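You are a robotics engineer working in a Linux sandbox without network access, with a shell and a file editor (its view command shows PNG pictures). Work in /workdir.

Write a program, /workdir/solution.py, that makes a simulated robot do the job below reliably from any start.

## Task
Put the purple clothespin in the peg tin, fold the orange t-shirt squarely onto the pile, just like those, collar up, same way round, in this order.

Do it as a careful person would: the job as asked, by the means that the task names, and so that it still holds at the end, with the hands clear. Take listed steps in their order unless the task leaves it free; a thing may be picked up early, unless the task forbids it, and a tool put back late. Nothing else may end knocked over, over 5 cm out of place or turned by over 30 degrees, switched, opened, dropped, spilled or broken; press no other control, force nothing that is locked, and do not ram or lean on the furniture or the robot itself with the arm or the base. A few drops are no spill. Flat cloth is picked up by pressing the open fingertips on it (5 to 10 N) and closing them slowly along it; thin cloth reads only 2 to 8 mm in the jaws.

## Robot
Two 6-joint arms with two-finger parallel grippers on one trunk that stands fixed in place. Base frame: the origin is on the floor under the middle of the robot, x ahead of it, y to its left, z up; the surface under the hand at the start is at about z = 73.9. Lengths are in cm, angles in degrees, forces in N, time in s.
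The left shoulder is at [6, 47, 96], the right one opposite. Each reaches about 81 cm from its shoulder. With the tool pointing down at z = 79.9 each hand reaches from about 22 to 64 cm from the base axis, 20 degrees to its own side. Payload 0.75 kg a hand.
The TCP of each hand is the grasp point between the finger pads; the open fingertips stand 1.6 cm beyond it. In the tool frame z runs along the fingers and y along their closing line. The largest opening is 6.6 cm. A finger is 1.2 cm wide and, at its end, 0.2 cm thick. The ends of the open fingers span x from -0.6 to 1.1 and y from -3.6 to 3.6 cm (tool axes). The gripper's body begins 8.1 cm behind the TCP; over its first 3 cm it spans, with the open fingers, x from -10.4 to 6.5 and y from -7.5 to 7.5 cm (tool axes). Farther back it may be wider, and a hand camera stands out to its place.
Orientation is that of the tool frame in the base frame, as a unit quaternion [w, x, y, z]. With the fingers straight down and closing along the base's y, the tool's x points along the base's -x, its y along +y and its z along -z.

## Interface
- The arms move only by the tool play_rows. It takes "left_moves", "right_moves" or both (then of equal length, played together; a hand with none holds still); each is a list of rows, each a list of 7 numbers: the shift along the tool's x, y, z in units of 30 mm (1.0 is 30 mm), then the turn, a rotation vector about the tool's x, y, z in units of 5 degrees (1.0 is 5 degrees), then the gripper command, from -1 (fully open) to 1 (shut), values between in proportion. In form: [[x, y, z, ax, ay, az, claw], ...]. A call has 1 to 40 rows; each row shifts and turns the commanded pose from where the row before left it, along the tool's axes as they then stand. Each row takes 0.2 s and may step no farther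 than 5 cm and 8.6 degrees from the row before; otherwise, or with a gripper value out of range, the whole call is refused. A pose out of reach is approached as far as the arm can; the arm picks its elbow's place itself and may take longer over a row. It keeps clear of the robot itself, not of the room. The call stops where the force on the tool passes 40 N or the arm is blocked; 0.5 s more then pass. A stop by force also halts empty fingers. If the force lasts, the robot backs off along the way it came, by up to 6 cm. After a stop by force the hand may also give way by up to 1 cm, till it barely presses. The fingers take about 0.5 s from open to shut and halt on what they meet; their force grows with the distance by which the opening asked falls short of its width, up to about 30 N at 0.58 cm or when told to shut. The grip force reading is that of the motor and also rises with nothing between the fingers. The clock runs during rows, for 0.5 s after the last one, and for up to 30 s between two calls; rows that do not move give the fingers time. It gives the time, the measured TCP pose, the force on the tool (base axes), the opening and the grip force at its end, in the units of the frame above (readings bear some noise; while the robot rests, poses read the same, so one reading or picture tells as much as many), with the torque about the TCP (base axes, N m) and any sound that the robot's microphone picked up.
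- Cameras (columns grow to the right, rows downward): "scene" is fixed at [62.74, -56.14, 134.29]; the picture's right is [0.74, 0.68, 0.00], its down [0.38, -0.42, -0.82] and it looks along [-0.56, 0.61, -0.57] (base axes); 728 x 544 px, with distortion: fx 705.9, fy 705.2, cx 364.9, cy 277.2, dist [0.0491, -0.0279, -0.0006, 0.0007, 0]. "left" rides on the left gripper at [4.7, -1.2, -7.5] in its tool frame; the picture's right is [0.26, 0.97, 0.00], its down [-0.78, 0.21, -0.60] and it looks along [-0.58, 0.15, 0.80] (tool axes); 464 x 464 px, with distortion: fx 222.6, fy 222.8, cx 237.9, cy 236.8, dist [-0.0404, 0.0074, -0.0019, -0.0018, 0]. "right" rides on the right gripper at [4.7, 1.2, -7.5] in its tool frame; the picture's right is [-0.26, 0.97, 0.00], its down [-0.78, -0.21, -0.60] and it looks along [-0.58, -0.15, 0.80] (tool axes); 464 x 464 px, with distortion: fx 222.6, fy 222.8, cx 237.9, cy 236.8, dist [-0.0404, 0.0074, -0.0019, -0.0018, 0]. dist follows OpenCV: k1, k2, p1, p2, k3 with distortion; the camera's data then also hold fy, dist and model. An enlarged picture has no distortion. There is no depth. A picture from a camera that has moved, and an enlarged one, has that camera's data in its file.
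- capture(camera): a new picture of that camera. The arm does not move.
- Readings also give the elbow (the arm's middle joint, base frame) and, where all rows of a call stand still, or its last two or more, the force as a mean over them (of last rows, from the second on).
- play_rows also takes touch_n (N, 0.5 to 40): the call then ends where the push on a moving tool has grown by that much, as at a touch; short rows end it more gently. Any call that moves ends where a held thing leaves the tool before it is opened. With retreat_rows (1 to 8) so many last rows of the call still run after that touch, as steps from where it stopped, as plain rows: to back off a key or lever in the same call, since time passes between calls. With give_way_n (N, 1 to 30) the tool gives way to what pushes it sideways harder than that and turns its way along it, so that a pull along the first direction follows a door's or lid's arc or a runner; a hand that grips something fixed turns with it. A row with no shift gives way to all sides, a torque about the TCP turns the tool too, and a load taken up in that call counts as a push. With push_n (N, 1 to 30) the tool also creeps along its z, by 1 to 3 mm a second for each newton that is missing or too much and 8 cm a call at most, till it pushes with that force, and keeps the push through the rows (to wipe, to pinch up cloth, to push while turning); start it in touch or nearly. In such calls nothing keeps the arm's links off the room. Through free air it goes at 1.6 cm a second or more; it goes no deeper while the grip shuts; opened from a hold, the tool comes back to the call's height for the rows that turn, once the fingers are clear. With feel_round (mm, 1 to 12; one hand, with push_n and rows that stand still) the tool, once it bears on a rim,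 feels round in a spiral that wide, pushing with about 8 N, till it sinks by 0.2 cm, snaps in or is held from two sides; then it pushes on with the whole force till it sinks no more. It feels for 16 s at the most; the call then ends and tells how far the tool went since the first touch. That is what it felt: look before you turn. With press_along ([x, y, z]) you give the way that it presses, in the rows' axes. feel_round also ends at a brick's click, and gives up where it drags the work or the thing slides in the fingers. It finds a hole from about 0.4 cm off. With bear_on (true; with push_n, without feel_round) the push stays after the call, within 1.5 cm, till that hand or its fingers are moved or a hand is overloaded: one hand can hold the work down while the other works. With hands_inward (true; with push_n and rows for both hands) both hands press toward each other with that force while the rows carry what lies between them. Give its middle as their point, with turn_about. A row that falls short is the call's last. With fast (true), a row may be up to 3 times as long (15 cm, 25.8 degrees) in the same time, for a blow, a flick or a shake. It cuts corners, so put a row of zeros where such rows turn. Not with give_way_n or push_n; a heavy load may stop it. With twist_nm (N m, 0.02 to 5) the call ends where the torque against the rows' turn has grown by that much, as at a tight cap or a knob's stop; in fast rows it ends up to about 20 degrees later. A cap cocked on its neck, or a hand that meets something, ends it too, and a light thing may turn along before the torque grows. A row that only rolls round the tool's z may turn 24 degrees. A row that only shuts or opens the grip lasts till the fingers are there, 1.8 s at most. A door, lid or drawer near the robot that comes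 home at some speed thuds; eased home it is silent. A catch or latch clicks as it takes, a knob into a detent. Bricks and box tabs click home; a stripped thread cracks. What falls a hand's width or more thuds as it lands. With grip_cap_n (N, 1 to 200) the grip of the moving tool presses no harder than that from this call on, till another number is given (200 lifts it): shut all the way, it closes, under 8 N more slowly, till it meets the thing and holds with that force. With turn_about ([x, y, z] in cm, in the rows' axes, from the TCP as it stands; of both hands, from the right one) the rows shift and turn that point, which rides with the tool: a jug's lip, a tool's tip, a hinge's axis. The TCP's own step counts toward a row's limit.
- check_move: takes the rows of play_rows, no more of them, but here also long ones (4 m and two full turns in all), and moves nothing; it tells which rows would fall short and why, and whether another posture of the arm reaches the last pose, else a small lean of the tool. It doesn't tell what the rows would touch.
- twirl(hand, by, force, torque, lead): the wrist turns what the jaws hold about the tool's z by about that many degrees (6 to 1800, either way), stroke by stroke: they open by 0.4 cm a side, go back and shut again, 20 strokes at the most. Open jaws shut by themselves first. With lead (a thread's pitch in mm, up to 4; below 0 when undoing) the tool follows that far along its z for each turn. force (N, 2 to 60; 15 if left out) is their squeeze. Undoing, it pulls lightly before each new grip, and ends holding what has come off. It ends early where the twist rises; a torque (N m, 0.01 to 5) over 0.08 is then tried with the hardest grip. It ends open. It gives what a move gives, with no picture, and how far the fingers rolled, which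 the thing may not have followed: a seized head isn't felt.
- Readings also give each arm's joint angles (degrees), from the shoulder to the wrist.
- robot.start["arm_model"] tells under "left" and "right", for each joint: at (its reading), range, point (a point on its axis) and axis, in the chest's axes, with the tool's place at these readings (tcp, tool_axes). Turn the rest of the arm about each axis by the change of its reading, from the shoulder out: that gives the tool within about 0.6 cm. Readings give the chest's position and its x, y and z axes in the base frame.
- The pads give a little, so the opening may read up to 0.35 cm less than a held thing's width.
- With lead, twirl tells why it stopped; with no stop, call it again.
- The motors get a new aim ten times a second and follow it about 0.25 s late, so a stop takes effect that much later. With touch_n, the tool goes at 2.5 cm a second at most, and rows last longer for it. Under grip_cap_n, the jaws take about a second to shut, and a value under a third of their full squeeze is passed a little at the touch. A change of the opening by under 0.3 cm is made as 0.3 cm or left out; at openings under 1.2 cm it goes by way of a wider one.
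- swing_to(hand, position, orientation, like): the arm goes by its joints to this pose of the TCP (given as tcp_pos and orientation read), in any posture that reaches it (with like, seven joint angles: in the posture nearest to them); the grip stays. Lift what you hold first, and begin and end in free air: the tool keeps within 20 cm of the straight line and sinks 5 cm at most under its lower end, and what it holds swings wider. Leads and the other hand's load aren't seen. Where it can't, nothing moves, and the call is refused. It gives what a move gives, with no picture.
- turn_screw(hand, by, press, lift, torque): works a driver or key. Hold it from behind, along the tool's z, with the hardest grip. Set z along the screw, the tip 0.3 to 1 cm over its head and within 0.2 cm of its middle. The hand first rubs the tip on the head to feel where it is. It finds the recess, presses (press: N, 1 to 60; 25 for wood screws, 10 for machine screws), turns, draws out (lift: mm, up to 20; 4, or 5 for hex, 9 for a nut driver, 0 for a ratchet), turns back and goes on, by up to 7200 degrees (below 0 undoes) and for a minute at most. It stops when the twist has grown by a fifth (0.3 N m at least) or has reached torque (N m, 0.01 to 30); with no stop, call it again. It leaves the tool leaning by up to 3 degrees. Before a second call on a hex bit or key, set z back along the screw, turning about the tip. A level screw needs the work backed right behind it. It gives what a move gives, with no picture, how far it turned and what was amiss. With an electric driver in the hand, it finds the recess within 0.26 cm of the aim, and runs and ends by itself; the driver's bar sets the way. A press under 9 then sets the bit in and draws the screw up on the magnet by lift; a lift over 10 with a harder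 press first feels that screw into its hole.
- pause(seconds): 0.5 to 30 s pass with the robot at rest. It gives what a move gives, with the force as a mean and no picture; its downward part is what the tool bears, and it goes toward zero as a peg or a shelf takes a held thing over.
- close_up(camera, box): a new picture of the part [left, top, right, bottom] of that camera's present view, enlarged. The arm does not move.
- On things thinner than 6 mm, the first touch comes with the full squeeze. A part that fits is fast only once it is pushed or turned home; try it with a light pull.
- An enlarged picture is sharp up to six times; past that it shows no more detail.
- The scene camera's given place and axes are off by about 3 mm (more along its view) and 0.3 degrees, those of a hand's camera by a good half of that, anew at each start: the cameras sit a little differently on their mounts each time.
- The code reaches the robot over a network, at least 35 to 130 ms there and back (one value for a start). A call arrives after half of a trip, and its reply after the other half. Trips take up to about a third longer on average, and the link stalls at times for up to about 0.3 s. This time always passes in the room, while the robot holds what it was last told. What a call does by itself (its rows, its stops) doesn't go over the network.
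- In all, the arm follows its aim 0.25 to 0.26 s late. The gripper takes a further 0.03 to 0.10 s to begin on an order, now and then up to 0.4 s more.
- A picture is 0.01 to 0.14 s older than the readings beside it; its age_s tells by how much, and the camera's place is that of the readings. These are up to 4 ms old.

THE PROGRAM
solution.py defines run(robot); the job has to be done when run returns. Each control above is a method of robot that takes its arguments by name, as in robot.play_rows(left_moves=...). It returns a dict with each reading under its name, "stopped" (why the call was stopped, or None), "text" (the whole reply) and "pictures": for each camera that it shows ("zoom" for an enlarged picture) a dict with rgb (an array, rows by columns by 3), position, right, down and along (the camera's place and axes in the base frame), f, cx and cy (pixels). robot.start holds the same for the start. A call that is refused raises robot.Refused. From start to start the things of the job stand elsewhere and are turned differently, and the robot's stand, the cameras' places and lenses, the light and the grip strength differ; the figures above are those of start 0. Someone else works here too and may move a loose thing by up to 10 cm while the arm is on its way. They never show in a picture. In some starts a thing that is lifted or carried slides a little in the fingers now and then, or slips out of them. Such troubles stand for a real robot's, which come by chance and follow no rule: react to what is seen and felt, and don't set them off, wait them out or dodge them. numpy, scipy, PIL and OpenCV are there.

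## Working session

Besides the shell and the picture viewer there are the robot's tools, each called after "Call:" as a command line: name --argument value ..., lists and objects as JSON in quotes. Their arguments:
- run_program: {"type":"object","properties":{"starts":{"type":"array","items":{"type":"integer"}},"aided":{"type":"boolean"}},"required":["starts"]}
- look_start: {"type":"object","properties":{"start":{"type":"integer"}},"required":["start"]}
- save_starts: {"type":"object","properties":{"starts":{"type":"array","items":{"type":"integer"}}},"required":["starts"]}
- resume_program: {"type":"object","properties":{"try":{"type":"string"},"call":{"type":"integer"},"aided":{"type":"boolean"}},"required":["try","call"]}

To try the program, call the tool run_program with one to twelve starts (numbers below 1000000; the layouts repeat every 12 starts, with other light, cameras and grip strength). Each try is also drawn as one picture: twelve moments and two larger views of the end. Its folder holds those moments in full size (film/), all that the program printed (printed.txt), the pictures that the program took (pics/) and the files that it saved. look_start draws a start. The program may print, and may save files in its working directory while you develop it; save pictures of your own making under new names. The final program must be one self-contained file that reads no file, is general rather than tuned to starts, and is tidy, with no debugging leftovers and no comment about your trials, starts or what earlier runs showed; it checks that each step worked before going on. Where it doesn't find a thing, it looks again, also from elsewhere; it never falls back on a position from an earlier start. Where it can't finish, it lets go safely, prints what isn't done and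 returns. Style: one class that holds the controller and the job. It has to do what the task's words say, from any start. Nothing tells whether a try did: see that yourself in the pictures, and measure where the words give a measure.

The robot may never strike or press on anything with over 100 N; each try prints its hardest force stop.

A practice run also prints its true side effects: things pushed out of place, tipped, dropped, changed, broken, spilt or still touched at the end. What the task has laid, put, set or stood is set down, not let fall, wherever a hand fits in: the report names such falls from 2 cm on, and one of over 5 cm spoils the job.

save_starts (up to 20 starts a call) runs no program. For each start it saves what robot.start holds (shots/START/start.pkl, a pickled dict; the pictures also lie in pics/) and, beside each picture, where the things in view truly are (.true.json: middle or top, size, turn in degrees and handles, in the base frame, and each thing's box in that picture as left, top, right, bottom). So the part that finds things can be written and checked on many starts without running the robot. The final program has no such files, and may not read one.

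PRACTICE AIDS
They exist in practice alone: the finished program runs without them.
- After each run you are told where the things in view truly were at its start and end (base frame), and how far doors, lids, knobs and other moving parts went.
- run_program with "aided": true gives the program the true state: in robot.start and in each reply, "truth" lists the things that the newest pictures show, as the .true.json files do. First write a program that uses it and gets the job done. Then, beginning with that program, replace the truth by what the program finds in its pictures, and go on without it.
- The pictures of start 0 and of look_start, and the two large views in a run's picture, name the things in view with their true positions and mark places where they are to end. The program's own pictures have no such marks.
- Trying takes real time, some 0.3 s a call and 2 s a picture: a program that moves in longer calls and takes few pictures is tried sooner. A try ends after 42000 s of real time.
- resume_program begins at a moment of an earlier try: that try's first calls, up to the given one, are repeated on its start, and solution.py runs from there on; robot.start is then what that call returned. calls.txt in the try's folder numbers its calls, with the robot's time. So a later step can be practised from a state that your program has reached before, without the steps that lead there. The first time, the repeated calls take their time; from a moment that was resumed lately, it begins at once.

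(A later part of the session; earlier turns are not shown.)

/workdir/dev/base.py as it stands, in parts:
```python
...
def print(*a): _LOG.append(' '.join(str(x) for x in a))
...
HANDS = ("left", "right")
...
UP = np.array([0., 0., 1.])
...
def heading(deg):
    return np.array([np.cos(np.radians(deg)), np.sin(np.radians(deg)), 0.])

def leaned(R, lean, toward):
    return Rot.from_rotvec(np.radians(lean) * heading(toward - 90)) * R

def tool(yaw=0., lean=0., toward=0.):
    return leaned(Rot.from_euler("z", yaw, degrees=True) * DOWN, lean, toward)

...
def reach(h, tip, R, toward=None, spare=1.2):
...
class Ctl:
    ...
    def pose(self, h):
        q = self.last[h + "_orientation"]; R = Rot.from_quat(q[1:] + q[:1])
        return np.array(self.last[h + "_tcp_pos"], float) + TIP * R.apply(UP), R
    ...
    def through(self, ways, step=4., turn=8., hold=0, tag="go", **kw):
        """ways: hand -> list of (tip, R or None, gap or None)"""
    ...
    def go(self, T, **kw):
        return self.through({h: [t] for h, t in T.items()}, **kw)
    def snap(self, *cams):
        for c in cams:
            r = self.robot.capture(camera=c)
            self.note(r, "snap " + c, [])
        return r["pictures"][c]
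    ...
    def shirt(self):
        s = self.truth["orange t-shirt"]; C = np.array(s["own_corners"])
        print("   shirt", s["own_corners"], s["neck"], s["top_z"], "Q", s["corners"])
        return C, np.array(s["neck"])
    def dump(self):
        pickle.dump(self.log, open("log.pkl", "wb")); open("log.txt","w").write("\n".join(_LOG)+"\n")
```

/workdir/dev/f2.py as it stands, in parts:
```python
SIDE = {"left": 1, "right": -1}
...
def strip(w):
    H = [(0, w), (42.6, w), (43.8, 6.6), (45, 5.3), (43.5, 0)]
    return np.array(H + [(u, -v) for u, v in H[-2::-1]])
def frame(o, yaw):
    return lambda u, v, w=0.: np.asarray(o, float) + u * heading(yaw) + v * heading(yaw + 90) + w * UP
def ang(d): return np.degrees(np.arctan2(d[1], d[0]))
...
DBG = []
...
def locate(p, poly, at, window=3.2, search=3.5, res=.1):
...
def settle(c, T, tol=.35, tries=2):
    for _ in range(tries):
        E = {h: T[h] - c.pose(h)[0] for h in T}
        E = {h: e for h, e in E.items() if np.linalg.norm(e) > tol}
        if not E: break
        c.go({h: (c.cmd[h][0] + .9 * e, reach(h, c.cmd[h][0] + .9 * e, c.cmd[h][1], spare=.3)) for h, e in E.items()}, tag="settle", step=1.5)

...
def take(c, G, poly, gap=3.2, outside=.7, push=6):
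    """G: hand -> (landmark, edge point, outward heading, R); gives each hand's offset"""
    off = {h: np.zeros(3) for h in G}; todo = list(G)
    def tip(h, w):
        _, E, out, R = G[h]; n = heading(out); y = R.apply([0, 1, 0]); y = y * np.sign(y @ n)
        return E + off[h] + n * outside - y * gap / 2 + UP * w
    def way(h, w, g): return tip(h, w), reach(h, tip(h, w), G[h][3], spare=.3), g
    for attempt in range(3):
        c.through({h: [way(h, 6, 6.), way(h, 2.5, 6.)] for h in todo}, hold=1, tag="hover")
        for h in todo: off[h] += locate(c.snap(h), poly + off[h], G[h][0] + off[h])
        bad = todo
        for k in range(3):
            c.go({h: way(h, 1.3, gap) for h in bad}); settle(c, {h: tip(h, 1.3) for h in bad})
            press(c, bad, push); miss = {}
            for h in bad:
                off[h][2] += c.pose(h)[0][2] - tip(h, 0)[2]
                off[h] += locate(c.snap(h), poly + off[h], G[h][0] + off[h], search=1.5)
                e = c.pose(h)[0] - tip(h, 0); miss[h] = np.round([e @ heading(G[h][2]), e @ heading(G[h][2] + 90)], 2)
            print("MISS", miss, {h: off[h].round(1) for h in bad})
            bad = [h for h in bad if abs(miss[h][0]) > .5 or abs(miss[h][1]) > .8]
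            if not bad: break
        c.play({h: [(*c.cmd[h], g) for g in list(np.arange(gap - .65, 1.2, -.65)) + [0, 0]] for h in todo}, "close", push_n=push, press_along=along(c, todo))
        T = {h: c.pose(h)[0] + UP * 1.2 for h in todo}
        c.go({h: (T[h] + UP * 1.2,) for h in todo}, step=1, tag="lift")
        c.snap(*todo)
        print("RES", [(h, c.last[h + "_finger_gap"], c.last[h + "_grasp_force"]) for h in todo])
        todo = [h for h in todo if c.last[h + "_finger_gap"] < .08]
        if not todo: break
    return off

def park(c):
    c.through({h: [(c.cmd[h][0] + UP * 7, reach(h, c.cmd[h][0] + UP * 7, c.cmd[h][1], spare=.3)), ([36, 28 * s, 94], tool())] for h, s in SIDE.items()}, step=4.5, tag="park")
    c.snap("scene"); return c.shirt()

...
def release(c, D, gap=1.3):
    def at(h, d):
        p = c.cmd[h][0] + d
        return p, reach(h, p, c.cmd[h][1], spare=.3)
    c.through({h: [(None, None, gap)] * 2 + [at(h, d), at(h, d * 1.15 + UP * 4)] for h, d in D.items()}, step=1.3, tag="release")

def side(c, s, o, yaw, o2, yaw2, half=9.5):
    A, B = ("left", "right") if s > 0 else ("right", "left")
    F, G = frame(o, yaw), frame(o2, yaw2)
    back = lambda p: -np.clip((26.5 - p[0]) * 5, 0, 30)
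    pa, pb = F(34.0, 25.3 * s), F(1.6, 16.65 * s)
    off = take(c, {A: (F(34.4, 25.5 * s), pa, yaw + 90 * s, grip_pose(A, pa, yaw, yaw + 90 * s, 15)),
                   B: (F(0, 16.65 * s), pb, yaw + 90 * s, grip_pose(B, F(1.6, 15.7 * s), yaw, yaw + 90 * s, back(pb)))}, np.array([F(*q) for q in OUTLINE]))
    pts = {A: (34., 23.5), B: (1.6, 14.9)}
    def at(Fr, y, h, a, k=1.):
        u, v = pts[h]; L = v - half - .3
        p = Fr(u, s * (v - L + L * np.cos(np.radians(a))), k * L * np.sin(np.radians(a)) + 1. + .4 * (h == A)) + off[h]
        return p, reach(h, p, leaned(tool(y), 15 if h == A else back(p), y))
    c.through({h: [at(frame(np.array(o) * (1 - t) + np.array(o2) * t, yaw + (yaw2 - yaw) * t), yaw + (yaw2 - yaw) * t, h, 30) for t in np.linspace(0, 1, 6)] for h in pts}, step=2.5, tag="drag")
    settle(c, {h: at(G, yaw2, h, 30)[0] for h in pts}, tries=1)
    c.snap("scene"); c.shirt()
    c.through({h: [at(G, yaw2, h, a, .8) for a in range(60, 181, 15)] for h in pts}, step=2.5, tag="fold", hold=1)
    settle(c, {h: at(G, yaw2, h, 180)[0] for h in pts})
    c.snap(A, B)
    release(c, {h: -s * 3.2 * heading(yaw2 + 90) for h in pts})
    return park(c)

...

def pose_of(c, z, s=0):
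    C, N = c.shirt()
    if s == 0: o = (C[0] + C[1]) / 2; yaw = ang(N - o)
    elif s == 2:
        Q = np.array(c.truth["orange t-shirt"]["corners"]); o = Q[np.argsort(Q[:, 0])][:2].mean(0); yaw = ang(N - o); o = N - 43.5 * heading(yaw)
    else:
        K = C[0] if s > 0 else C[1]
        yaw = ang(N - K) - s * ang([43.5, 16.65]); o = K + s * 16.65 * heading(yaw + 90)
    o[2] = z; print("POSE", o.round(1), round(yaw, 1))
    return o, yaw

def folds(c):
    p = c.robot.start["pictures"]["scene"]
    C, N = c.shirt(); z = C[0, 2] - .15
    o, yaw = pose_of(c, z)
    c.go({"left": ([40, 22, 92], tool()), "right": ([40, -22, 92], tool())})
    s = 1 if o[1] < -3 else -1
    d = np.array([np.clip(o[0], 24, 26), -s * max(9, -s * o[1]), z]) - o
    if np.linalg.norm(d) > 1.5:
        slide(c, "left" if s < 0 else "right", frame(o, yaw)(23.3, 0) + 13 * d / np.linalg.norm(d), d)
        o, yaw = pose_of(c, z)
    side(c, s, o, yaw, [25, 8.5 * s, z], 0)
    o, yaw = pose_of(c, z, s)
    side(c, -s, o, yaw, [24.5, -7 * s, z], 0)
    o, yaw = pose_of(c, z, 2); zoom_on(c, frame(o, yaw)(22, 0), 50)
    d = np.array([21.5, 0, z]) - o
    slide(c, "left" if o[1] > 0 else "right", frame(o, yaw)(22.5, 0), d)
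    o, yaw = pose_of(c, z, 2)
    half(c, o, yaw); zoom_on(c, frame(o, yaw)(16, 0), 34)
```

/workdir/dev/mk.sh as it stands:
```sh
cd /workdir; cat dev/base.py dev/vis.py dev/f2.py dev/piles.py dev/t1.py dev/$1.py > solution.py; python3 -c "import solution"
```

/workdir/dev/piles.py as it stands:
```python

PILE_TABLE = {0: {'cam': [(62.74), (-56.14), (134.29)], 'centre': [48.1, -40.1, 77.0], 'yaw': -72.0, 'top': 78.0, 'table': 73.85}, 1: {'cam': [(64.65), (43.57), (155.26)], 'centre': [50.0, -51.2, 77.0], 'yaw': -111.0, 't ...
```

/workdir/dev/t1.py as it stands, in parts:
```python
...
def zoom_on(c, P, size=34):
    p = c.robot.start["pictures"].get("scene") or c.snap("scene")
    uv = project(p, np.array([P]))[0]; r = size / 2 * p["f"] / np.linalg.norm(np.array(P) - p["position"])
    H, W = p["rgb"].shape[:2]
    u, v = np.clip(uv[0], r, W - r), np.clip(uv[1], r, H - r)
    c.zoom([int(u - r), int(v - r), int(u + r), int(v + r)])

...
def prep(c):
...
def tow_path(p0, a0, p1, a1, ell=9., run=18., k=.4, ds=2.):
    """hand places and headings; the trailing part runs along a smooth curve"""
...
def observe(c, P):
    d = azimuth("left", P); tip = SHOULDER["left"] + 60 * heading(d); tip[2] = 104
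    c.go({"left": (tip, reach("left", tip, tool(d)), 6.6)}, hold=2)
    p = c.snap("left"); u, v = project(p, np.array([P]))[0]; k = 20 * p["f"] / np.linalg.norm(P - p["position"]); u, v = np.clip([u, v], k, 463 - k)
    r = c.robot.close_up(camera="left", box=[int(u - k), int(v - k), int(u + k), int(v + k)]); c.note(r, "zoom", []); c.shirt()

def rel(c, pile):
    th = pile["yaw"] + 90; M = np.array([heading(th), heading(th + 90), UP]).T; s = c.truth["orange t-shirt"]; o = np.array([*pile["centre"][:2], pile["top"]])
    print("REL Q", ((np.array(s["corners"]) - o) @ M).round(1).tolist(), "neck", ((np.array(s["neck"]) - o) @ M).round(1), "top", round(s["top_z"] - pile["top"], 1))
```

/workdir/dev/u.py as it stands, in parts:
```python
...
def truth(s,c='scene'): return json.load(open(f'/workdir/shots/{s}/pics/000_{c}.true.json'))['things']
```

```bash
cd /workdir; cat dev/f1.py; cat dev/x3.py dev/x4.py dev/x5.py; cat dev/fake.py; cat dev/show.sh dev/top.py dev/mont.py dev/u.py
```

```text
SIDE = {"left": 1, "right": -1}
def frame(o, yaw):
    return lambda u, v, w=0.: np.asarray(o) + u * heading(yaw) + v * heading(yaw + 90) + w * UP
def ang(d): return np.degrees(np.arctan2(d[1], d[0]))

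def press(c, hands, push):
    for k in range(4):
        f0 = {h: c.pose(h)[0] for h in hands}
        c.play({h: [(*c.cmd[h], c.gap[h])] * (6 if k == 0 else 3) for h in hands}, "press", push_n=push)
        if all(c.last[h + "_force"][2] > push * .65 for h in hands): break

def take(c, G, gap=4.2, outside=.8, push=6):
    """G: hand -> (edge point, outward normal, R)"""
    G = dict(G); E = {h: np.array(G[h][0]) for h in G}; todo = list(G)
    def tip(h, w):
        _, n, R = G[h]; y = R.apply([0, 1, 0]); y = y * np.sign(y @ n)
        return E[h] + n * outside - y * gap / 2 - R.apply(UP) * w
    for attempt in range(3):
        c.through({h: [(tip(h, 5), reach(h, tip(h, 5), G[h][2]), 5.8), (tip(h, 2.), G[h][2])] for h in todo}, hold=1, tag="hover")
        err = {}
        for h in todo:
            d = edge_near(c.snap(h), E[h], G[h][1], (-1.3, 1.3)); print("edge", h, d, "margin", margin(h, tip(h, 0), G[h][2]))
            err[h] = (c.pose(h)[0] - c.cmd[h][0]) * [1, 1, 0] * .6
            E[h] = E[h] + (d or 0) * G[h][1]
        c.go({h: (tip(h, .8) - err[h], None, gap) for h in todo})
        press(c, todo, push)
        c.snap(*todo)
        c.play({h: [(*c.cmd[h], g) for g in list(np.arange(gap - .7, 1.2, -.7)) + [0]] for h in todo}, "close", push_n=push)
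        c.go({h: (c.pose(h)[0] + UP * 1.5 - G[h][2].apply(UP) * .5,) for h in todo}, step=1, tag="lift")
        c.snap(*todo)
        print("RES", [(h, c.last[h + "_finger_gap"], c.last[h + "_grasp_force"]) for h in todo])
        todo = [h for h in todo if c.last[h + "_finger_gap"] < .08]
        if not todo: break
        outside -= .7
    return E

def settle(c, hands):
    T = {h: c.cmd[h] for h in hands}
    c.go({h: (c.cmd[h][0] - .8 * (c.pose(h)[0] - c.cmd[h][0]),) for h in hands}, tag="settle")

def side(c, s, o, yaw, o2, yaw2, half=9.6):
    A, B = ("left", "right") if s > 0 else ("right", "left")
    F, G = frame(o, yaw), frame(o2, yaw2)
    pts = {A: (32.2, 24.3), B: (1.8, 16.65)}
    def ori(h, p, y, a=0):
        k = np.cos(np.radians(a))
        if h == A: return reach(h, p, leaned(tool(y + s * 29 * k, 20, y + s * 29 * k), 6 * k, y + s * (29 * k - 90)))
        return reach(h, p, leaned(tool(y, np.clip((27 - p[0]) * 5, 0, 30), y + 180), 6 * k, y - 90 * s))
    take(c, {h: (F(u, s * v), heading(yaw + s * (119 if h == A else 90)), ori(h, F(u, s * (v - 1.3), 1), yaw)) for h, (u, v) in pts.items()})
    def at(Fr, y, h, a, k=1.):
        u, v = pts[h]; L = 12.6 if h == A else 3.3
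        p = Fr(u, s * (half + L * np.cos(np.radians(a))), k * L * np.sin(np.radians(a)) + .5 + a / 180 * .7)
        return p, ori(h, p, y, a)
    c.through({h: [at(frame(np.array(o) * (1 - t) + np.array(o2) * t, yaw + (yaw2 - yaw) * t), yaw + (yaw2 - yaw) * t, h, 30) for t in np.linspace(0, 1, 4)] for h in pts}, step=2.5, tag="drag")
    c.snap("scene"); c.shirt()
    c.through({h: [at(G, yaw2, h, a, .85) for a in range(60, 181, 15)] for h in pts}, step=2.5, tag="fold", hold=1)
    c.snap("scene", A); c.shirt()
    out = -s * heading(yaw2 + 90)
    def off(h, d): 
        p = c.cmd[h][0] + d
        return p, reach(h, p, c.cmd[h][1], spare=.5)
    c.through({h: [(None, None, 1.6), off(h, out * 1.2 + UP * .8), off(h, out * 1. + UP * 3 - 3 * c.cmd[h][1].apply(UP))] for h in pts}, step=2, tag="release")
    c.go({"left": ([38, 25, 92], tool()), "right": ([38, -25, 92], tool())}, step=4.5)
    c.snap("scene"); c.shirt()

def half(c, o, yaw, z):
    F = frame(o, yaw); S = SIDE
    def ori(h, p, y, t=0): return reach(h, p, leaned(tool(y - 90 * S[h], 33, y - 90 * S[h]), t, y))
    W = 6.5
    take(c, {h: (F(0, s * W), heading(yaw + 180), ori(h, F(1, s * W), yaw, 5)) for h, s in S.items()}, gap=4.4)
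    G = frame([27, 0, z], 0)
    c.through({h: [(G(u, s * W + (1 - t) * o[1], w), ori(h, G(u, s * W, w), 0)) for u, w, t in [(1, 6, .4), (0, 22, 1)]] for h, s in S.items()}, step=2.5, tag="lift")
    c.snap("left", "right", "scene"); C, N = c.shirt()
    y2 = ang(N - [27, 0, z]); G = frame([N[0], N[1], z], y2)
    c.through({h: [(G(u, s * W, w), ori(h, G(u, s * W, w), y2)) for u, w in [(-22, 20), (-13, 17), (-7, 10.5)]] for h, s in S.items()}, step=2.5, tag="over")
    c.snap("left", "right", "scene"); C, N = c.shirt(); G = frame([N[0], N[1], z], y2)
    c.through({h: [(G(u, s * W, w), ori(h, G(u, s * W, w), y2)) for u, w in [(-4.2, 6), (-3.2, 2)]] for h, s in S.items()}, step=2.5, tag="over", hold=1)
    c.snap("left", "right"); C, N = c.shirt()
    def off(h, d): 
        p = c.cmd[h][0] + d
        return p, reach(h, p, c.cmd[h][1], spare=.5)
    c.through({h: [(None, None, 2.2), off(h, [2, 0, .5]), off(h, [2, 4 * s, 7])] for h, s in S.items()}, step=2, tag="release")
    c.go({"left": ([30, 35, 100], tool()), "right": ([35, -22, 95], tool(90))}, step=4.5)
    c.snap("scene"); c.shirt()

def folds(c):
    C, N = c.shirt(); z = C[0, 2] - .15
    o = (C[0] + C[1]) / 2; o[2] = z; yaw = ang(N - o)
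    c.go({"left": ([40, 22, 92], tool()), "right": ([40, -22, 92], tool())})
    s = 1 if o[1] < 0 else -1
    side(c, s, o, yaw, [27, 5.5 * s, z], 6 * s)
    C, N = c.shirt(); K = C[0] if s > 0 else C[1]
    yaw = ang(N - K) - s * ang([43.5, 16.65]); o = K + s * 16.65 * heading(yaw + 90); o[2] = z
    print(o, yaw)
    side(c, -s, o, yaw, [27, -5 * s, z], -2 * s)
    C, N = c.shirt()
    Q = np.array(c.truth["orange t-shirt"]["corners"]); Q = Q[np.argsort(Q[:, 0])]
    o = Q[:2].mean(0); o[2] = z; yaw = ang(N - o)
    print(o, yaw)
    half(c, o, yaw, z)

def exp(c):
    h = "right"
    c.go({"left": ([25, 50, 100], tool())})
    pile, o, yaw = prep(c); F = frame(o, yaw); z = o[2]
    c.go({h: ([35, -15, 92], tool(0))})
    R = reach(h, F(2, 0), leaned(tool(yaw - 90), 10, yaw))
    take(c, {h: (F(0, 0), heading(yaw + 180), R)}, gap=4.6, outside=1.2)
    zoom_on(c, F(10, -3))
    th = pile["yaw"] + 90; G = frame([*pile["centre"][:2], pile["top"]], th)
    H, a, left = tow_path(c.cmd[h][0], yaw + 180, G(7.5, 0), th, run=5, ell=9)
    W = np.minimum(2 + (left[0] - left) * 1., np.interp(left, [0, 8, 100], [6, 11, 10]))
    way = [(p + UP * (z + w), reach(h, p + UP * (z + w), tool(y + 90))) for p, y, w in zip(H, a, W)]
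    cuts = [1] + [int(np.argmin(abs(left - x))) for x in (60, 40, 26, 16, 8)] + [len(way)]
    for i, j in zip(cuts, cuts[1:]):
        c.through({h: way[i:j]}, step=3, tag="tow")
        zoom_on(c, c.cmd[h][0] - 5 * heading(a[j - 1]) - 5 * UP, 34); c.shirt()
    c.snap(h)
    p = c.cmd[h][0]
    c.through({h: [(p, None, 2.5), (p + heading(th) * 3,), (p + heading(th) * 3.5 + UP * 8,)]}, step=1.5, tag="release")
    c.go({h: (G(-20, 0, 22), leaned(tool(th), 25, th + 180), 6.6)})
    zoom_on(c, G(0, 0, 0)); c.snap(h); observe(c, G(0, 0)); rel(c, pile)

def run(robot):
    c = Ctl(robot)
    try: exp(c)
    finally: c.dump()

def run(robot):
    c = Ctl(robot)
    try: folds(c)
    finally: c.dump(); pickle.dump(DBG, open("dbg.pkl", "wb"))

def exp(c):
    C, N = c.shirt(); z = C[0, 2] - .15
    o, yaw = pose_of(c, z); F = frame(o, yaw); poly = np.array([F(*q) for q in OUTLINE])
    c.go({"left": ([40, 22, 92], tool()), "right": ([40, -22, 92], tool())})
    off = {h: np.zeros(3) for h in HANDS}; gap = 3.2
    for k, u in enumerate([9, 17, 11, 19, 13, 21, 15, 8, 18, 12]):
        m = (k + int(o[0] * 10)) % 5
        R = {h: grip_pose(h, F(u, 16 * s), yaw, yaw + 90 * s) for h, s in SIDE.items()}
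        tip = lambda h, w: F(u, SIDE[h] * (16.65 + .7 - gap / 2), w) + off[h]
        c.go({h: (tip(h, 2.5), R[h], 6.) for h in HANDS}, hold=2, grip_cap_n=200)
        for h, s in SIDE.items():
            n = heading(yaw + 90); off[h] += n * (n @ locate(c.snap(h), poly + off[h], F(u, 16.65 * s) + off[h]))
        c.go({h: (tip(h, 1.3), R[h], gap) for h in HANDS}); settle(c, {h: tip(h, 1.3) for h in HANDS}, tries=1)
        press(c, HANDS, 6); t0 = c.last["time_s"]
        steps = list(np.arange(gap - .65, 1.2, -.65))
        def rows(gs, dz=0): return {h: [(c.cmd[h][0] - UP * dz, c.cmd[h][1], g) for g in gs] for h in HANDS}
        if m == 0: c.play(rows([gap] + steps + [0, 0], .6), "close")
        if m == 1: c.play(rows([gap, 0, 0], .6), "close")
        if m == 2: c.play(rows([0, 0]), "close", push_n=6)
        if m == 3: c.play(rows([0, 0]), "close", push_n=6, grip_cap_n=25)
        if m == 4: c.play(rows([gap, 0, 0], .6), "close", grip_cap_n=25)
        rd = lambda: " ".join(f"{c.last[h+'_finger_gap']}/{c.last[h+'_grasp_force']:.0f}" for h in HANDS)
        s = f"RES m={m} dt={c.last['time_s']-t0:.1f} Fz={[c.last[h+'_force'][2] for h in HANDS]} " + rd()
        c.go({h: (c.pose(h)[0] + UP * 3,) for h in HANDS}, step=1.5, tag="lift"); s += " | " + rd()
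        c.snap(*HANDS)
        if min(c.last[h + "_grasp_force"] for h in HANDS) < 15:
            c.play(rows([0, 0]), "again", grip_cap_n=28); s += " | again " + rd()
        print(s)
        release(c, {h: 1.6 * heading(yaw + 90 * s) - UP * 1.5 for h, s in SIDE.items()})

def run(robot):
    c = Ctl(robot)
    try: exp(c)
    finally: c.dump()
import sys,pickle,numpy as np
sys.path.insert(0,'/workdir'); sys.path.insert(0,'/workdir/dev')
from u import start,truth
from scipy.spatial.transform import Rotation as Rot
class Fake:
    class Refused(Exception): pass
    def __init__(s,n):
        s.start=start(n); s.start['truth']=truth(n); s.r={k:v for k,v in s.start.items() if k!='pictures'}; s.r['stopped']=None; s.r['text']=''
    def play_rows(s,**k):
        s.r=dict(s.r)
        for h in('left','right'):
            if h+'_moves' in k:
                q=s.r[h+'_orientation'];R=Rot.from_quat(q[1:]+q[:1]);p=np.array(s.r[h+'_tcp_pos'])
                assert len(k[h+'_moves'])<=40
                for w in k[h+'_moves']:
                    w=np.array(w); assert np.linalg.norm(w[:3])*3<=5 and np.linalg.norm(w[3:6])*5<=8.6,w
                    p=p+R.apply(w[:3]*3);R=R*Rot.from_rotvec(np.radians(w[3:6]*5))
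                q=list(R.as_quat());s.r[h+'_orientation']=q[3:]+q[:3];s.r[h+'_tcp_pos']=list(p);s.r[h+'_finger_gap']=max(.3,3.3*(1-w[6]));s.r[h+'_force']=[0,0,k.get('push_n',0)]
        return s.r
    def pause(s,**k): return s.r
    def capture(s,camera): return dict(text='',pictures={camera:s.start['pictures'][camera]})
    def close_up(s,camera,box): return dict(text='',pictures={'zoom':s.start['pictures'][camera]})
if __name__=='__main__':
    import os; os.chdir('/tmp'); import solution
    for n in sys.argv[1:]: solution.run(Fake(int(n)))
cd /workdir; date; R=${1:-$(ls -d runs/* | tail -1)}; python3 dev/mont.py 300 $R/pics/*zoom*.png $(ls $R/pics/*right.png | tail -2); grep -E "RES|!!|stop|REL|short" $R/log.txt | cut -c1-220
import sys; sys.path.insert(0,'/workdir/dev')
from u import *
import glob,os
def logs(run): return pickle.load(open(f'/workdir/runs/{run}/log.pkl','rb'))
def tops(run,which=None,s=6,box=(15,78,-32,32)):
    L=logs(run); out=[]; st=int(run.split('start')[1])
    z=[t for t in truth(st%12) if 'orange' in t['name']][0]['own_corners'][0][2]+.4
    S=[(i+1,r['pictures']['scene']) for i,(tag,r,c) in enumerate(L) if tag=='snap scene']
    for k,(i,p) in enumerate(S):
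        if which is None or k in which:
            im=grid(ortho(p,z,*box,s=s),box[1],box[3],s); cv2.putText(im,f'{run} {i}',(100,im.shape[0]-5),0,.5,(0,255,255)); out.append(im)
    return out
def sheet(ims,n=4,name='a'):
    H=max(i.shape[0] for i in ims);W=max(i.shape[1] for i in ims)
    ims=[np.pad(i if i.ndim==3 else np.dstack([i]*3),((0,H-i.shape[0]),(0,W-i.shape[1]),(0,0))) for i in ims]
    ims+= [np.zeros_like(ims[0])]*(-len(ims)%n)
    save(name,np.vstack([np.hstack(ims[i:i+n]) for i in range(0,len(ims),n)]))
if __name__=='__main__':
    w=eval(sys.argv[1]); sheet(sum([tops(r,w) for r in sys.argv[2:]],[]))
import sys,cv2,numpy as np,glob,os
def mont(files,out='/workdir/pics/a.png',W=1600,H=400):
    rows=[[]];w=0
    for f in files:
        i=cv2.imread(f); i=cv2.resize(i,(int(i.shape[1]*H/i.shape[0]),H),interpolation=cv2.INTER_AREA)
        cv2.putText(i,os.path.basename(f)[:-4],(3,14),0,.5,(0,255,255),1)
        if w+i.shape[1]>W: rows.append([]);w=0
        rows[-1].append(i);w+=i.shape[1]
    R=[np.hstack(r) for r in rows]; W=max(r.shape[1] for r in R)
    cv2.imwrite(out,np.vstack([np.pad(r,((0,0),(0,W-r.shape[1]),(0,0))) for r in R]))
if __name__=='__main__':
    a=sys.argv[1:];H=400
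    if a[0].isdigit(): H=int(a.pop(0))
    mont(a,H=H,W=1610)
import cv2,numpy as np,json,pickle
def K(p): return np.array([[p['f'],0,p['cx']],[0,p.get('fy',p['f']),p['cy']],[0,0,1.]])
def Rm(p): return np.array([p['right'],p['down'],p['along']],float)
def dist(p): return np.array(p.get('dist',[0]*5),float)
def proj(p,X):
    X=np.asarray(X,float); sh=X.shape[:-1]
    c=(X.reshape(-1,3)-np.array(p['position']))@Rm(p).T
    z=np.maximum(c[:,2],1e-3); x=c[:,0]/z;y=c[:,1]/z
    k1,k2,p1,p2,k3=dist(p); r=np.minimum(x*x+y*y,3)
    s=1+k1*r+k2*r*r+k3*r**3
    u=x*s+2*p1*x*y+p2*(r+2*x*x); v=y*s+p1*(r+2*y*y)+2*p2*x*y
    o=np.stack([p['f']*u+p['cx'],p.get('fy',p['f'])*v+p['cy']],-1)
    o[(c[:,2]<1e-3)|(r>=3)]=-1e4
    return o.reshape(*sh,2)
def rays(p,uv):
    n=cv2.undistortPoints(np.asarray(uv,float).reshape(-1,1,2),K(p),dist(p)).reshape(-1,2)
    return np.c_[n,np.ones(len(n))]@Rm(p)
def back(p,uv,z):
    d=rays(p,uv);o=np.array(p['position'])
    return o+d*((z-o[2])/d[:,2])[:,None]
def ortho(p,z,x0=5,x1=95,y0=-80,y1=70,s=8):
    xs=x1-np.arange(int((x1-x0)*s))/s; ys=y1-np.arange(int((y1-y0)*s))/s
    X,Y=np.meshgrid(xs,ys,indexing='ij')
    uv=proj(p,np.stack([X,Y,np.full_like(X,z)],-1)).astype(np.float32)
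    return cv2.remap(p['rgb'],uv[...,0],uv[...,1],cv2.INTER_LINEAR)
def grid(im,x1=95,y1=70,s=8,step=10):
    im=im.copy()
    for x in range(-20,130,step):
        r=int(round((x1-x)*s)); 
        if 0<=r<im.shape[0]:
            im[r,::4]=(255,255,0); cv2.putText(im,str(x),(2,r-2),0,.4,(255,255,0))
    for y in range(-100,100,step):
        c=int(round((y1-y)*s))
        if 0<=c<im.shape[1]:
            im[::4,c]=(255,255,0); cv2.putText(im,str(y),(c+2,10),0,.4,(255,255,0))
    return im
def load(path):
    p=json.load(open(path[:-4]+'.json')); p['rgb']=cv2.imread(path)[...,::-1].copy(); return p
def save(n,im): cv2.imwrite('/workdir/pics/'+n+'.png',np.ascontiguousarray(im[...,::-1]) if im.ndim==3 else im)
def start(s): return pickle.load(open(f'/workdir/shots/{s}/start.pkl','rb'))
def truth(s,c='scene'): return json.load(open(f'/workdir/shots/{s}/pics/000_{c}.true.json'))['things']
```

View /workdir/start0/pics/000_scene.png

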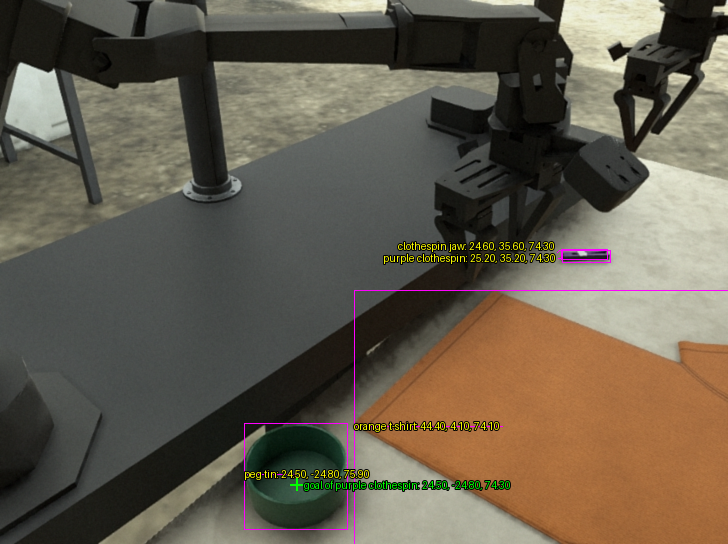

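```bash
cd /workdir; python3 dev/mont.py 390 shots/{0,1,2,3,4,5,6,7,8,9,10,11}/pics/000_scene.png; cat shots/7/pics/000_scene.true.json | head -c 3500; ls runs
```

```text
{"time_s": 0.0, "things": [{"name": "purple clothespin", "centre": [34.4, 32.3, 73.5], "size": [7.2, 0.8, 1.0], "yaw": 114.0, "tilt": 0, "foot_top_z": [73.0, 74.0], "box": [334, 165, 360, 183]}, {"name": "peg tin", "top": [26.0, -37.4, 73.5], "size": [6.8, 6.8], "yaw": 167.0}, {"name": "orange t-shirt", "centre": [43.0, 0.4, 73.3], "corners": [[19.7, -16.0, 73.2], [54.2, -25.0, 73.3], [54.8, 25.5, 73.3], [20.1, 17.3, 73.3]], "top_z": 73.9, "own_corners": [[19.7, -16.0, 73.2], [20.1, 17.3, 73.3], [54.8, 25.5, 73.3], [54.2, -25.0, 73.3]], "lies_open": 1.0, "neck": [63.3, 0.2, 73.2], "box": [326, 159, 589, 372]}, {"name": "peg tin", "centre": [26.0, -37.4, 75.1], "size": [10.4, 10.1, 4.0], "yaw": -103.0, "tilt": 0, "foot_top_z": [73.0, 77.1], "box": [486, 419, 542, 487]}, {"name": "folded child t-shirt", "centre": [48.7, -42.5, 76.2], "size": [18.9, 22.9, 2.1], "yaw": -93.0, "tilt": 0, "foot_top_z": [75.1, 77.2], "box": [557, 350, 714, 484]}, {"name": "folded child t-shirt", "centre": [48.5, -42.4, 74.0], "size": [18.9, 22.9, 2.1], "yaw": -95.0, "tilt": 0, "foot_top_z": [72.8, 75.3], "box": [549, 374, 704, 486]}, {"name": "clothespin jaw", "centre": [35.1, 32.8, 73.5], "moves": "turns", "axis": [0.0, 0.0, -1.0], "pivot": [34.8, 32.5, 73.0], "now": -0.0, "shut_open": [0.0, 14.0], "box": [336, 163, 363, 180]}]}002_start1
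003_start1
004_start1
005_start1
005_start2
006_start10
006_start6
006_start9
007_start1
007_start11
007_start2
007_start3
007_start5
007_start8
008_start1
008_start11
008_start2
009_start1
009_start10
009_start6
009_start7
010_start1
011_start1
012_start1
013_start1
013_start11
013_start2
013_start6
013_start7
014_start0
014_start6
014_start7
```

View /workdir/pics/a.png

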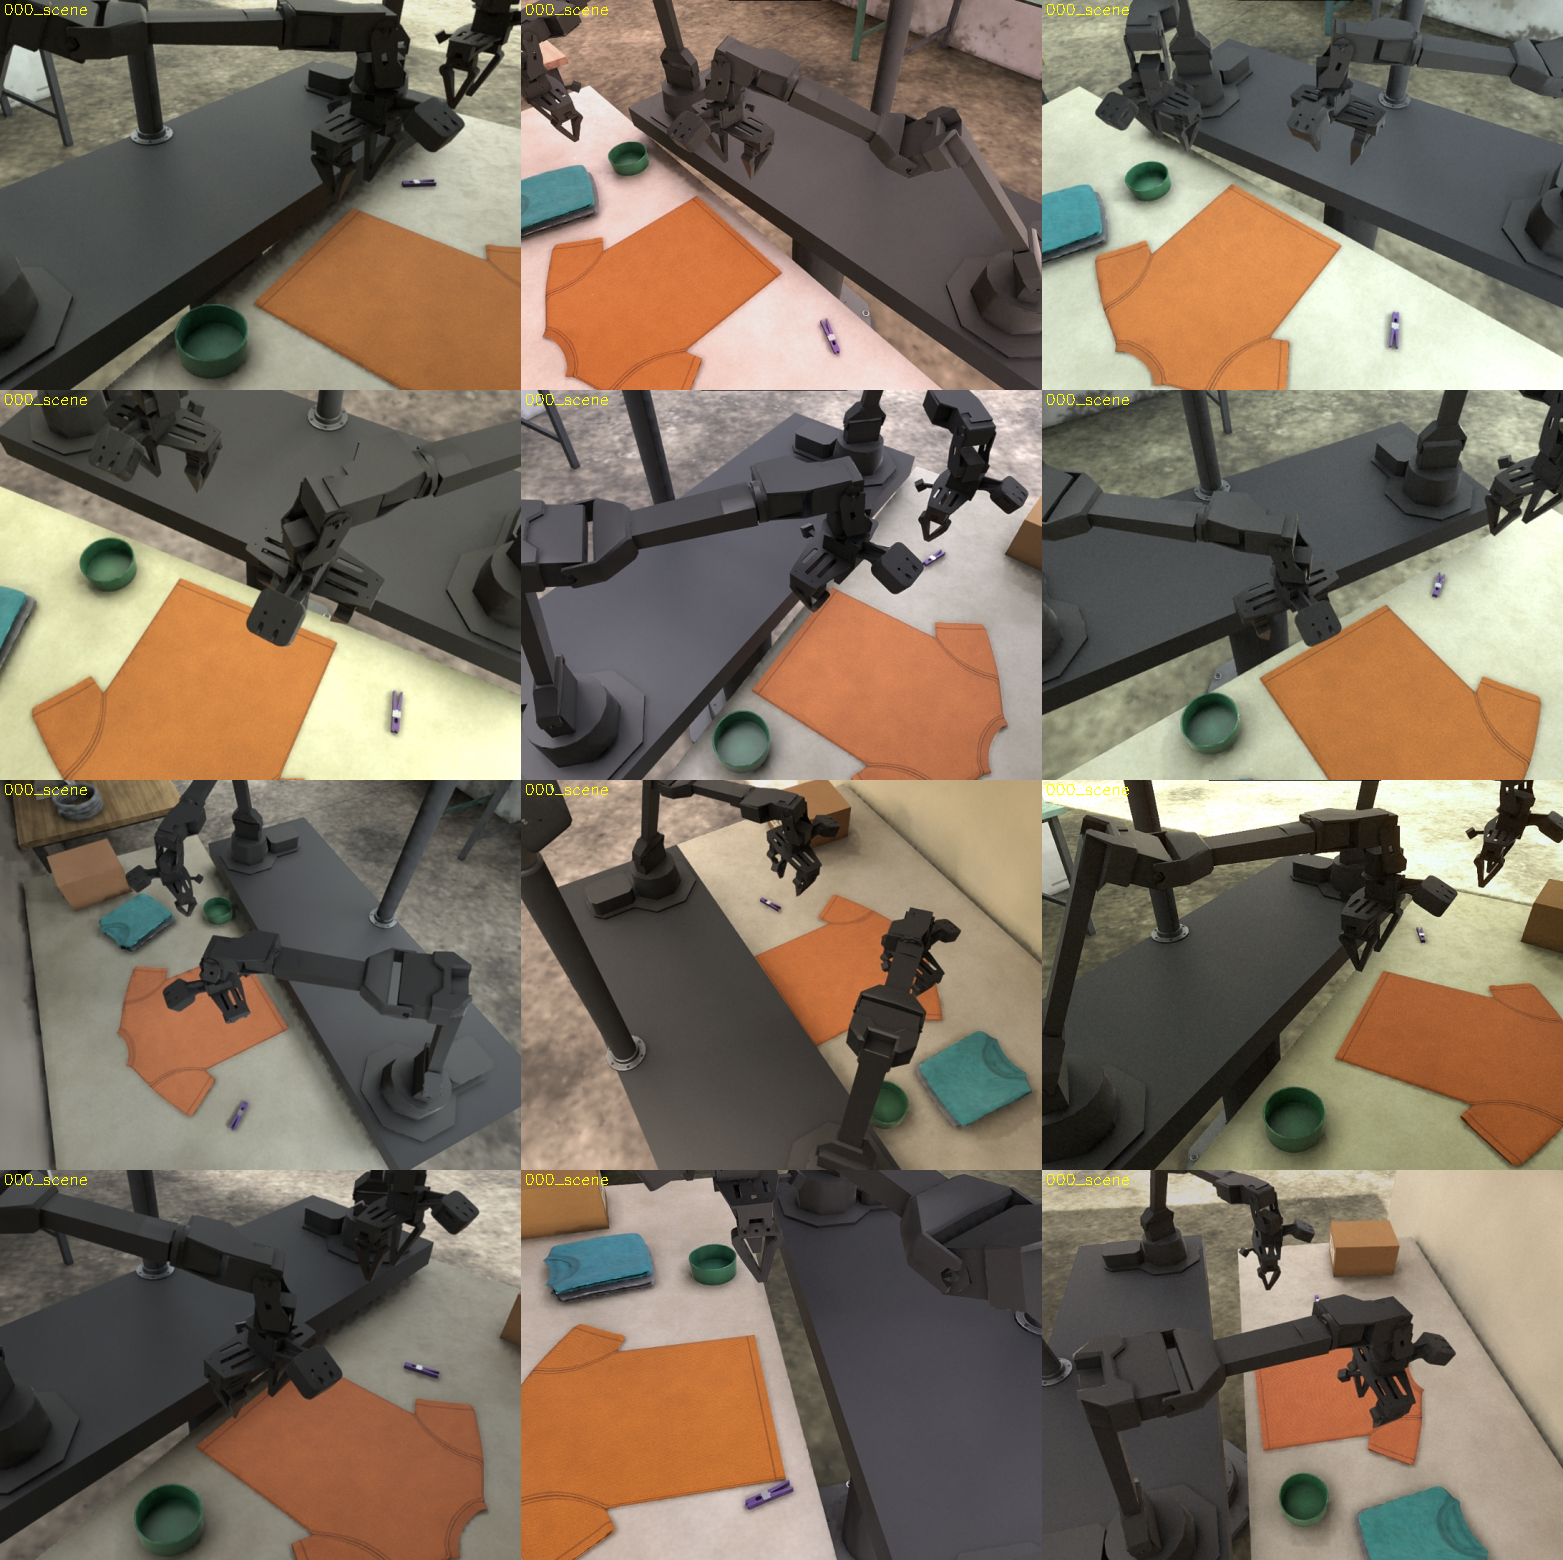

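```bash
cd /workdir; nproc; python3 - <<'E'
import re
s=open('dev/f2.py').read()
s=s.replace("for g in list(np.arange(gap - .65, 1.2, -.65)) + [0, 0]] for h in todo}","for g in [0, 0]] for h in todo}")
s=s.replace("""if c.last[h + "_finger_gap"] < .08]""","""if c.last[h + "_finger_gap"] < .08 or c.last[h + "_grasp_force"] < 3]""")
s=s.replace("pts = {A: (34., 23.5), B: (1.6, 14.9)}","pts = {A: (34., 23.5, 13.7), B: (1.6, 14.4, 3.45)}").replace("u, v = pts[h]; L = v - half - .3","u, v, L = pts[h]")
a=s.index("def half(c"); b=s.index("def pose_of")
s=s[:a]+'''def box(L, w): return np.array([(0, w), (L, w), (L, -w), (0, -w)])
def end_pose(h, yaw, tilt=0.): return leaned(leaned(tool(yaw + 90 * SIDE[h]), 20, yaw - 90 * SIDE[h]), tilt, yaw)
def take_end(c, o, yaw, gap, outside):
    F = frame(o, yaw)
    return take(c, {h: (F(0, 9.5 * s), F(0, 7 * s), yaw + 180, end_pose(h, yaw, 6)) for h, s in SIDE.items()}, np.array([F(*q) for q in box(22, 9.5)]), gap=gap, outside=outside)
def pair(off, P, yaw, span):
    T = {h: np.asarray(P) + s * span / 2 * heading(yaw + 90) + off[h] for h, s in SIDE.items()}
    return {h: (p, reach(h, p, end_pose(h, yaw), spare=.8)) for h, p in T.items()}
def ways(L): return {h: [w[h] for w in L] for h in L[0]}

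def half(c, o, yaw):
    off = take_end(c, o, yaw, 3.8, .8); z = o[2]
    span = np.linalg.norm(c.pose("left")[0] - c.pose("right")[0]); off = {h: off[h] * UP for h in HANDS}
    c.through(ways([pair(off, [o[0] + 1.5, o[1] * t, z + w], yaw * t, span) for t, w in [(.8, 6), (0, 16), (0, 25)]]), step=2.5, tag="up")
    c.snap("left", "right", "scene"); C, N = c.shirt()
    yaw = ang(N - [o[0], 0, z]); F = frame([N[0], N[1], z] - 43.5 * heading(yaw), yaw)
    c.through(ways([pair(off, F(u, 0, w), yaw, span) for u, w in [(24, 20.5), (31, 17), (36.5, 10)]]), step=2.5, tag="over", hold=1)
    c.snap("scene"); C, N = c.shirt(); F = frame([N[0], N[1], z] - 43.5 * heading(yaw), yaw)
    poly = np.array([F(*q) for q in strip(9.5)])
    fix = {h: locate(c.snap(h), poly + off[h], F(43, 8 * s) + off[h], window=4) for h, s in SIDE.items()}
    lat = np.mean([f @ heading(yaw + 90) for f in fix.values()])
    for h in HANDS: off[h] += (fix[h] @ heading(yaw)) * heading(yaw) + lat * heading(yaw + 90)
    end = pair(off, F(40.5, 0, 1.8), yaw, span)
    c.through(ways([pair(off, F(39.5, 0, 5), yaw, span), end]), step=2, tag="lay")
    settle(c, {h: end[h][0] for h in HANDS})
    c.snap(*HANDS)
    release(c, {h: 2.8 * heading(yaw) for h in HANDS}, 1.6)
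    return park(c)

def flip(c, o, yaw, turn=-25.):
    off = take_end(c, o, yaw, 4.6, 1.2); z = o[2]
    span = np.linalg.norm(c.pose("left")[0] - c.pose("right")[0]); off = {h: off[h] * UP for h in HANDS}
    F = frame(o, yaw); G = frame([48, -1, z], turn)
    c.through(ways([pair(off, F(u, 0, w), yaw, span) for u, w in [(3, 8), (4, 16), (4, 25)]] + [pair(off, G(-23, 0, 25), turn, span)]), step=2.5, turn=4, tag="up", hold=2)
    zoom_on(c, G(-23, 0, 12), 40); c.shirt()
    c.through(ways([pair(off, G(u, 0, w), turn, span) for u, w in [(-22, 22.5), (-17, 19), (-11, 13.5)]]), step=2.5, tag="down")
    zoom_on(c, G(-15, 0, 6), 40); c.shirt()
    end = pair(off, G(0, 0, 1.5), turn, span)
    c.through(ways([pair(off, G(-4.5, 0, 7), turn, span), end]), step=2.5, tag="lay")
    settle(c, {h: end[h][0] for h in HANDS}, tries=1)
    release(c, {h: 2. * heading(turn) for h in HANDS}, 1.8)
    park(c); zoom_on(c, G(-9, 0), 40)

def packet(c, z, toward):
    """middle of the edge that faces the given way, and the heading into the packet"""
    Q = np.array(c.truth["orange t-shirt"]["corners"]); Q = Q[np.argsort(-Q @ heading(toward))]
    o = Q[:2].mean(0); o[2] = z; yaw = ang(np.array(c.truth["orange t-shirt"]["neck"]) - o)
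    print("PACKET", o.round(1), round(yaw, 1)); return o, yaw

'''+s[b:]
a=s.index("    side(c, -s, o, yaw, [24.5")
s=s[:a]+'''    side(c, -s, o, yaw, [27.3, -5 * s, z], -8 * s)
    o, yaw = pose_of(c, z, 2); zoom_on(c, frame(o, yaw)(22, 0), 50)
    half(c, o, yaw)
    o, yaw = packet(c, z, 180); zoom_on(c, frame(o, yaw)(11, 0), 40)
    flip(c, o, yaw)
'''
s=s.replace("([36, 28 * s, 94], tool())","([33, 36 * s, 97], tool())")
open('dev/f2.py','w').write(s)
E
sh dev/mk.sh x4; python3 dev/fake.py 7; grep -c . /tmp/log.txt; grep '!!' /tmp/log.txt
```

```text
2
549
```

```bash
cd /workdir; cat > dev/x6.py <<'E'

def tow(c, v, ell, lean=25., run=6.):
    h = "right"
    pile, _, _ = prep(c); z = pile["table"]
    o, yaw = packet(c, z, -25); yaw %= 360; F = frame(o, yaw)
    th = pile["yaw"] + 90; G = frame(np.array([*pile["centre"][:2], pile["top"]]) - 11.45 * heading(th), th)
    ori = lambda y, tilt=0: leaned(leaned(tool(y - 90), lean, y - 90), tilt, y)
    c.go({"left": ([25, 50, 100], tool()), h: ([42, -12, 90], tool(yaw - 90))})
    off = take(c, {h: (F(0, -9.5 if v < -4 else v), F(0, v), yaw + 180, reach(h, F(1, v), ori(yaw, 6), toward=yaw - 90, spare=.6))}, np.array([F(*q) for q in box(22, 9.5)]), gap=4.6, outside=1.2)
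    zoom_on(c, F(10, 0))
    al = ang([10, -v])
    H, a, left = tow_path(c.pose(h)[0], yaw + al - 180, G(2, v), th + al - 180, run=run, ell=ell)
    W = np.minimum(2.5 + (left[0] - left) * .5, np.interp(left, [0, 6, 100], [6, 7.5, 7.5]))
    way = [(p + UP * (z + w), reach(h, p + UP * (z + w), ori(y - al + 180))) for p, y, w in zip(H, a, W)]
    print("PATH", H[::3, :2].round(0).tolist())
    cuts = [1] + [int(np.argmin(abs(left - x))) for x in (48, 34, 22, 10)] + [len(way)]
    for i, j in zip(cuts, cuts[1:]):
        if j <= i: continue
        c.through({h: way[i:j]}, step=3, tag="tow")
        if i > 1: observe(c, G(14, 4))
        else: zoom_on(c, c.cmd[h][0] - 8 * heading(a[j - 1]) - 5 * UP, 34); c.shirt()
    settle(c, {h: way[-1][0]})
    c.snap(h)
    release(c, {h: -2.5 * heading(th)}, 2.)
    c.go({h: (G(-10, -8, 22), tool(th - 45), 6.6)})
    zoom_on(c, G(11, 0, 0)); c.snap(h); observe(c, G(11.45, 0)); rel(c, pile)

def run(robot):
    c = Ctl(robot)
    try:
        y = c.truth["orange t-shirt"]["centre"][1]
        folds(c); tow(c, *((-7, 14) if y > -3 else (0, 11)))
    finally: c.dump(); pickle.dump(DBG, open("dbg.pkl", "wb"))
E
sh dev/mk.sh x6; for n in 7 10 6 1 11; do python3 dev/fake.py $n; grep -E '!!|PATH' /tmp/log.txt; done
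```

```text
  !! reach right [55.5 -6.8 73. ] -9.457019349586048
PATH [[55.0, -6.0], [55.0, -12.0], [57.0, -17.0], [60.0, -23.0], [62.0, -29.0], [63.0, -34.0], [62.0, -40.0], [58.0, -45.0], [52.0, -46.0], [46.0, -46.0], [41.0, -48.0]]
  !! reach right [62.4 -6.  73.8] -14.582882069534136
  !! reach right [62.5 -4.  76.4] 0.7979231769221897
PATH [[62.0, -4.0], [62.0, -10.0], [64.0, -16.0], [67.0, -21.0], [69.0, -27.0], [70.0, -34.0], [68.0, -39.0], [64.0, -44.0], [58.0, -46.0], [53.0, -48.0]]
  !! reach right [66.2 -1.7 79. ] -0.24140589239723909
  !! reach right [58.7 -3.3 73.4] -13.550003895504261
PATH [[58.0, -1.0], [57.0, -7.0], [58.0, -13.0], [60.0, -19.0], [61.0, -25.0], [61.0, -31.0], [59.0, -37.0], [55.0, -42.0], [50.0, -45.0], [47.0, -50.0]]
  !! reach left [ 24.1 -25.1  73.8] -1.3170692599595029
  !! reach left [ 24.2 -25.7  75.1] -0.842208127881996
  !! reach left [ 23.5 -25.1  73.9] -0.7915196512683771
  !! reach left [66.2 -4.5 79.5] -3.585716378366911
  !! reach left [65.2 -4.2 82.7] -1.53149154029542
  !! reach left [68.9 -5.2 79.5] -6.037437417416221
  !! reach left [69.3 -5.4 83.5] -4.999383405413383
  !! reach left [69.3 -5.4 90.5] -3.1680481341777806
  !! reach right [ 59.2 -12.   73.8] -8.965118456156887
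PATH [[57.0, -12.0], [55.0, -18.0], [56.0, -24.0], [59.0, -29.0], [61.0, -35.0], [63.0, -41.0], [64.0, -47.0], [64.0, -53.0], [63.0, -59.0], [58.0, -62.0], [52.0, -60.0], [49.0, -55.0], [47.0, -50.0], [41.0, -48.0]]
  !! reach left [ 28.2 -26.6  74. ] -2.8571771391232303
  !! reach left [ 28.4 -27.3  78.8] -1.004337551309991
  !! reach left [ 28.4 -27.3  75.3] -2.5949109339788023
  !! reach left [ 28.4 -27.3  74.1] -3.181374118490581
  !! reach left [ 28.4 -27.3  80.1] -0.4609991455257685
  !! reach left [ 28.4 -27.3  76.6] -1.9829912458175407
  !! reach left [ 28.4 -27.3  75.4] -2.54696241995142
  !! reach left [ 28.4 -27.3  81.4] 0.05507938462029216
  !! reach left [ 28.4 -27.3  77.9] -1.3956623180166865
  !! reach left [ 28.4 -27.3  76.7] -1.9370559374212846
  !! reach left [65.6 -6.  89.2] -1.3815497763803641
  !! reach left [66.6 -8.6 81. ] -5.774412918564877
  !! reach left [65.6 -8.3 84.2] -3.8924211398957596
  !! reach left [69.3 -9.4 81. ] -8.246107562179716
  !! reach left [69.7 -9.5 85. ] -7.369133027340986
  !! reach left [69.7 -9.5 92. ] -5.802660223770225
  !! reach right [ 63.  -12.7  74. ] -11.290962474451845
PATH [[59.0, -14.0], [57.0, -20.0], [59.0, -26.0], [63.0, -31.0], [65.0, -36.0], [67.0, -42.0], [69.0, -48.0], [69.0, -54.0], [66.0, -60.0], [61.0, -62.0], [55.0, -60.0], [51.0, -55.0], [45.0, -56.0]]
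```

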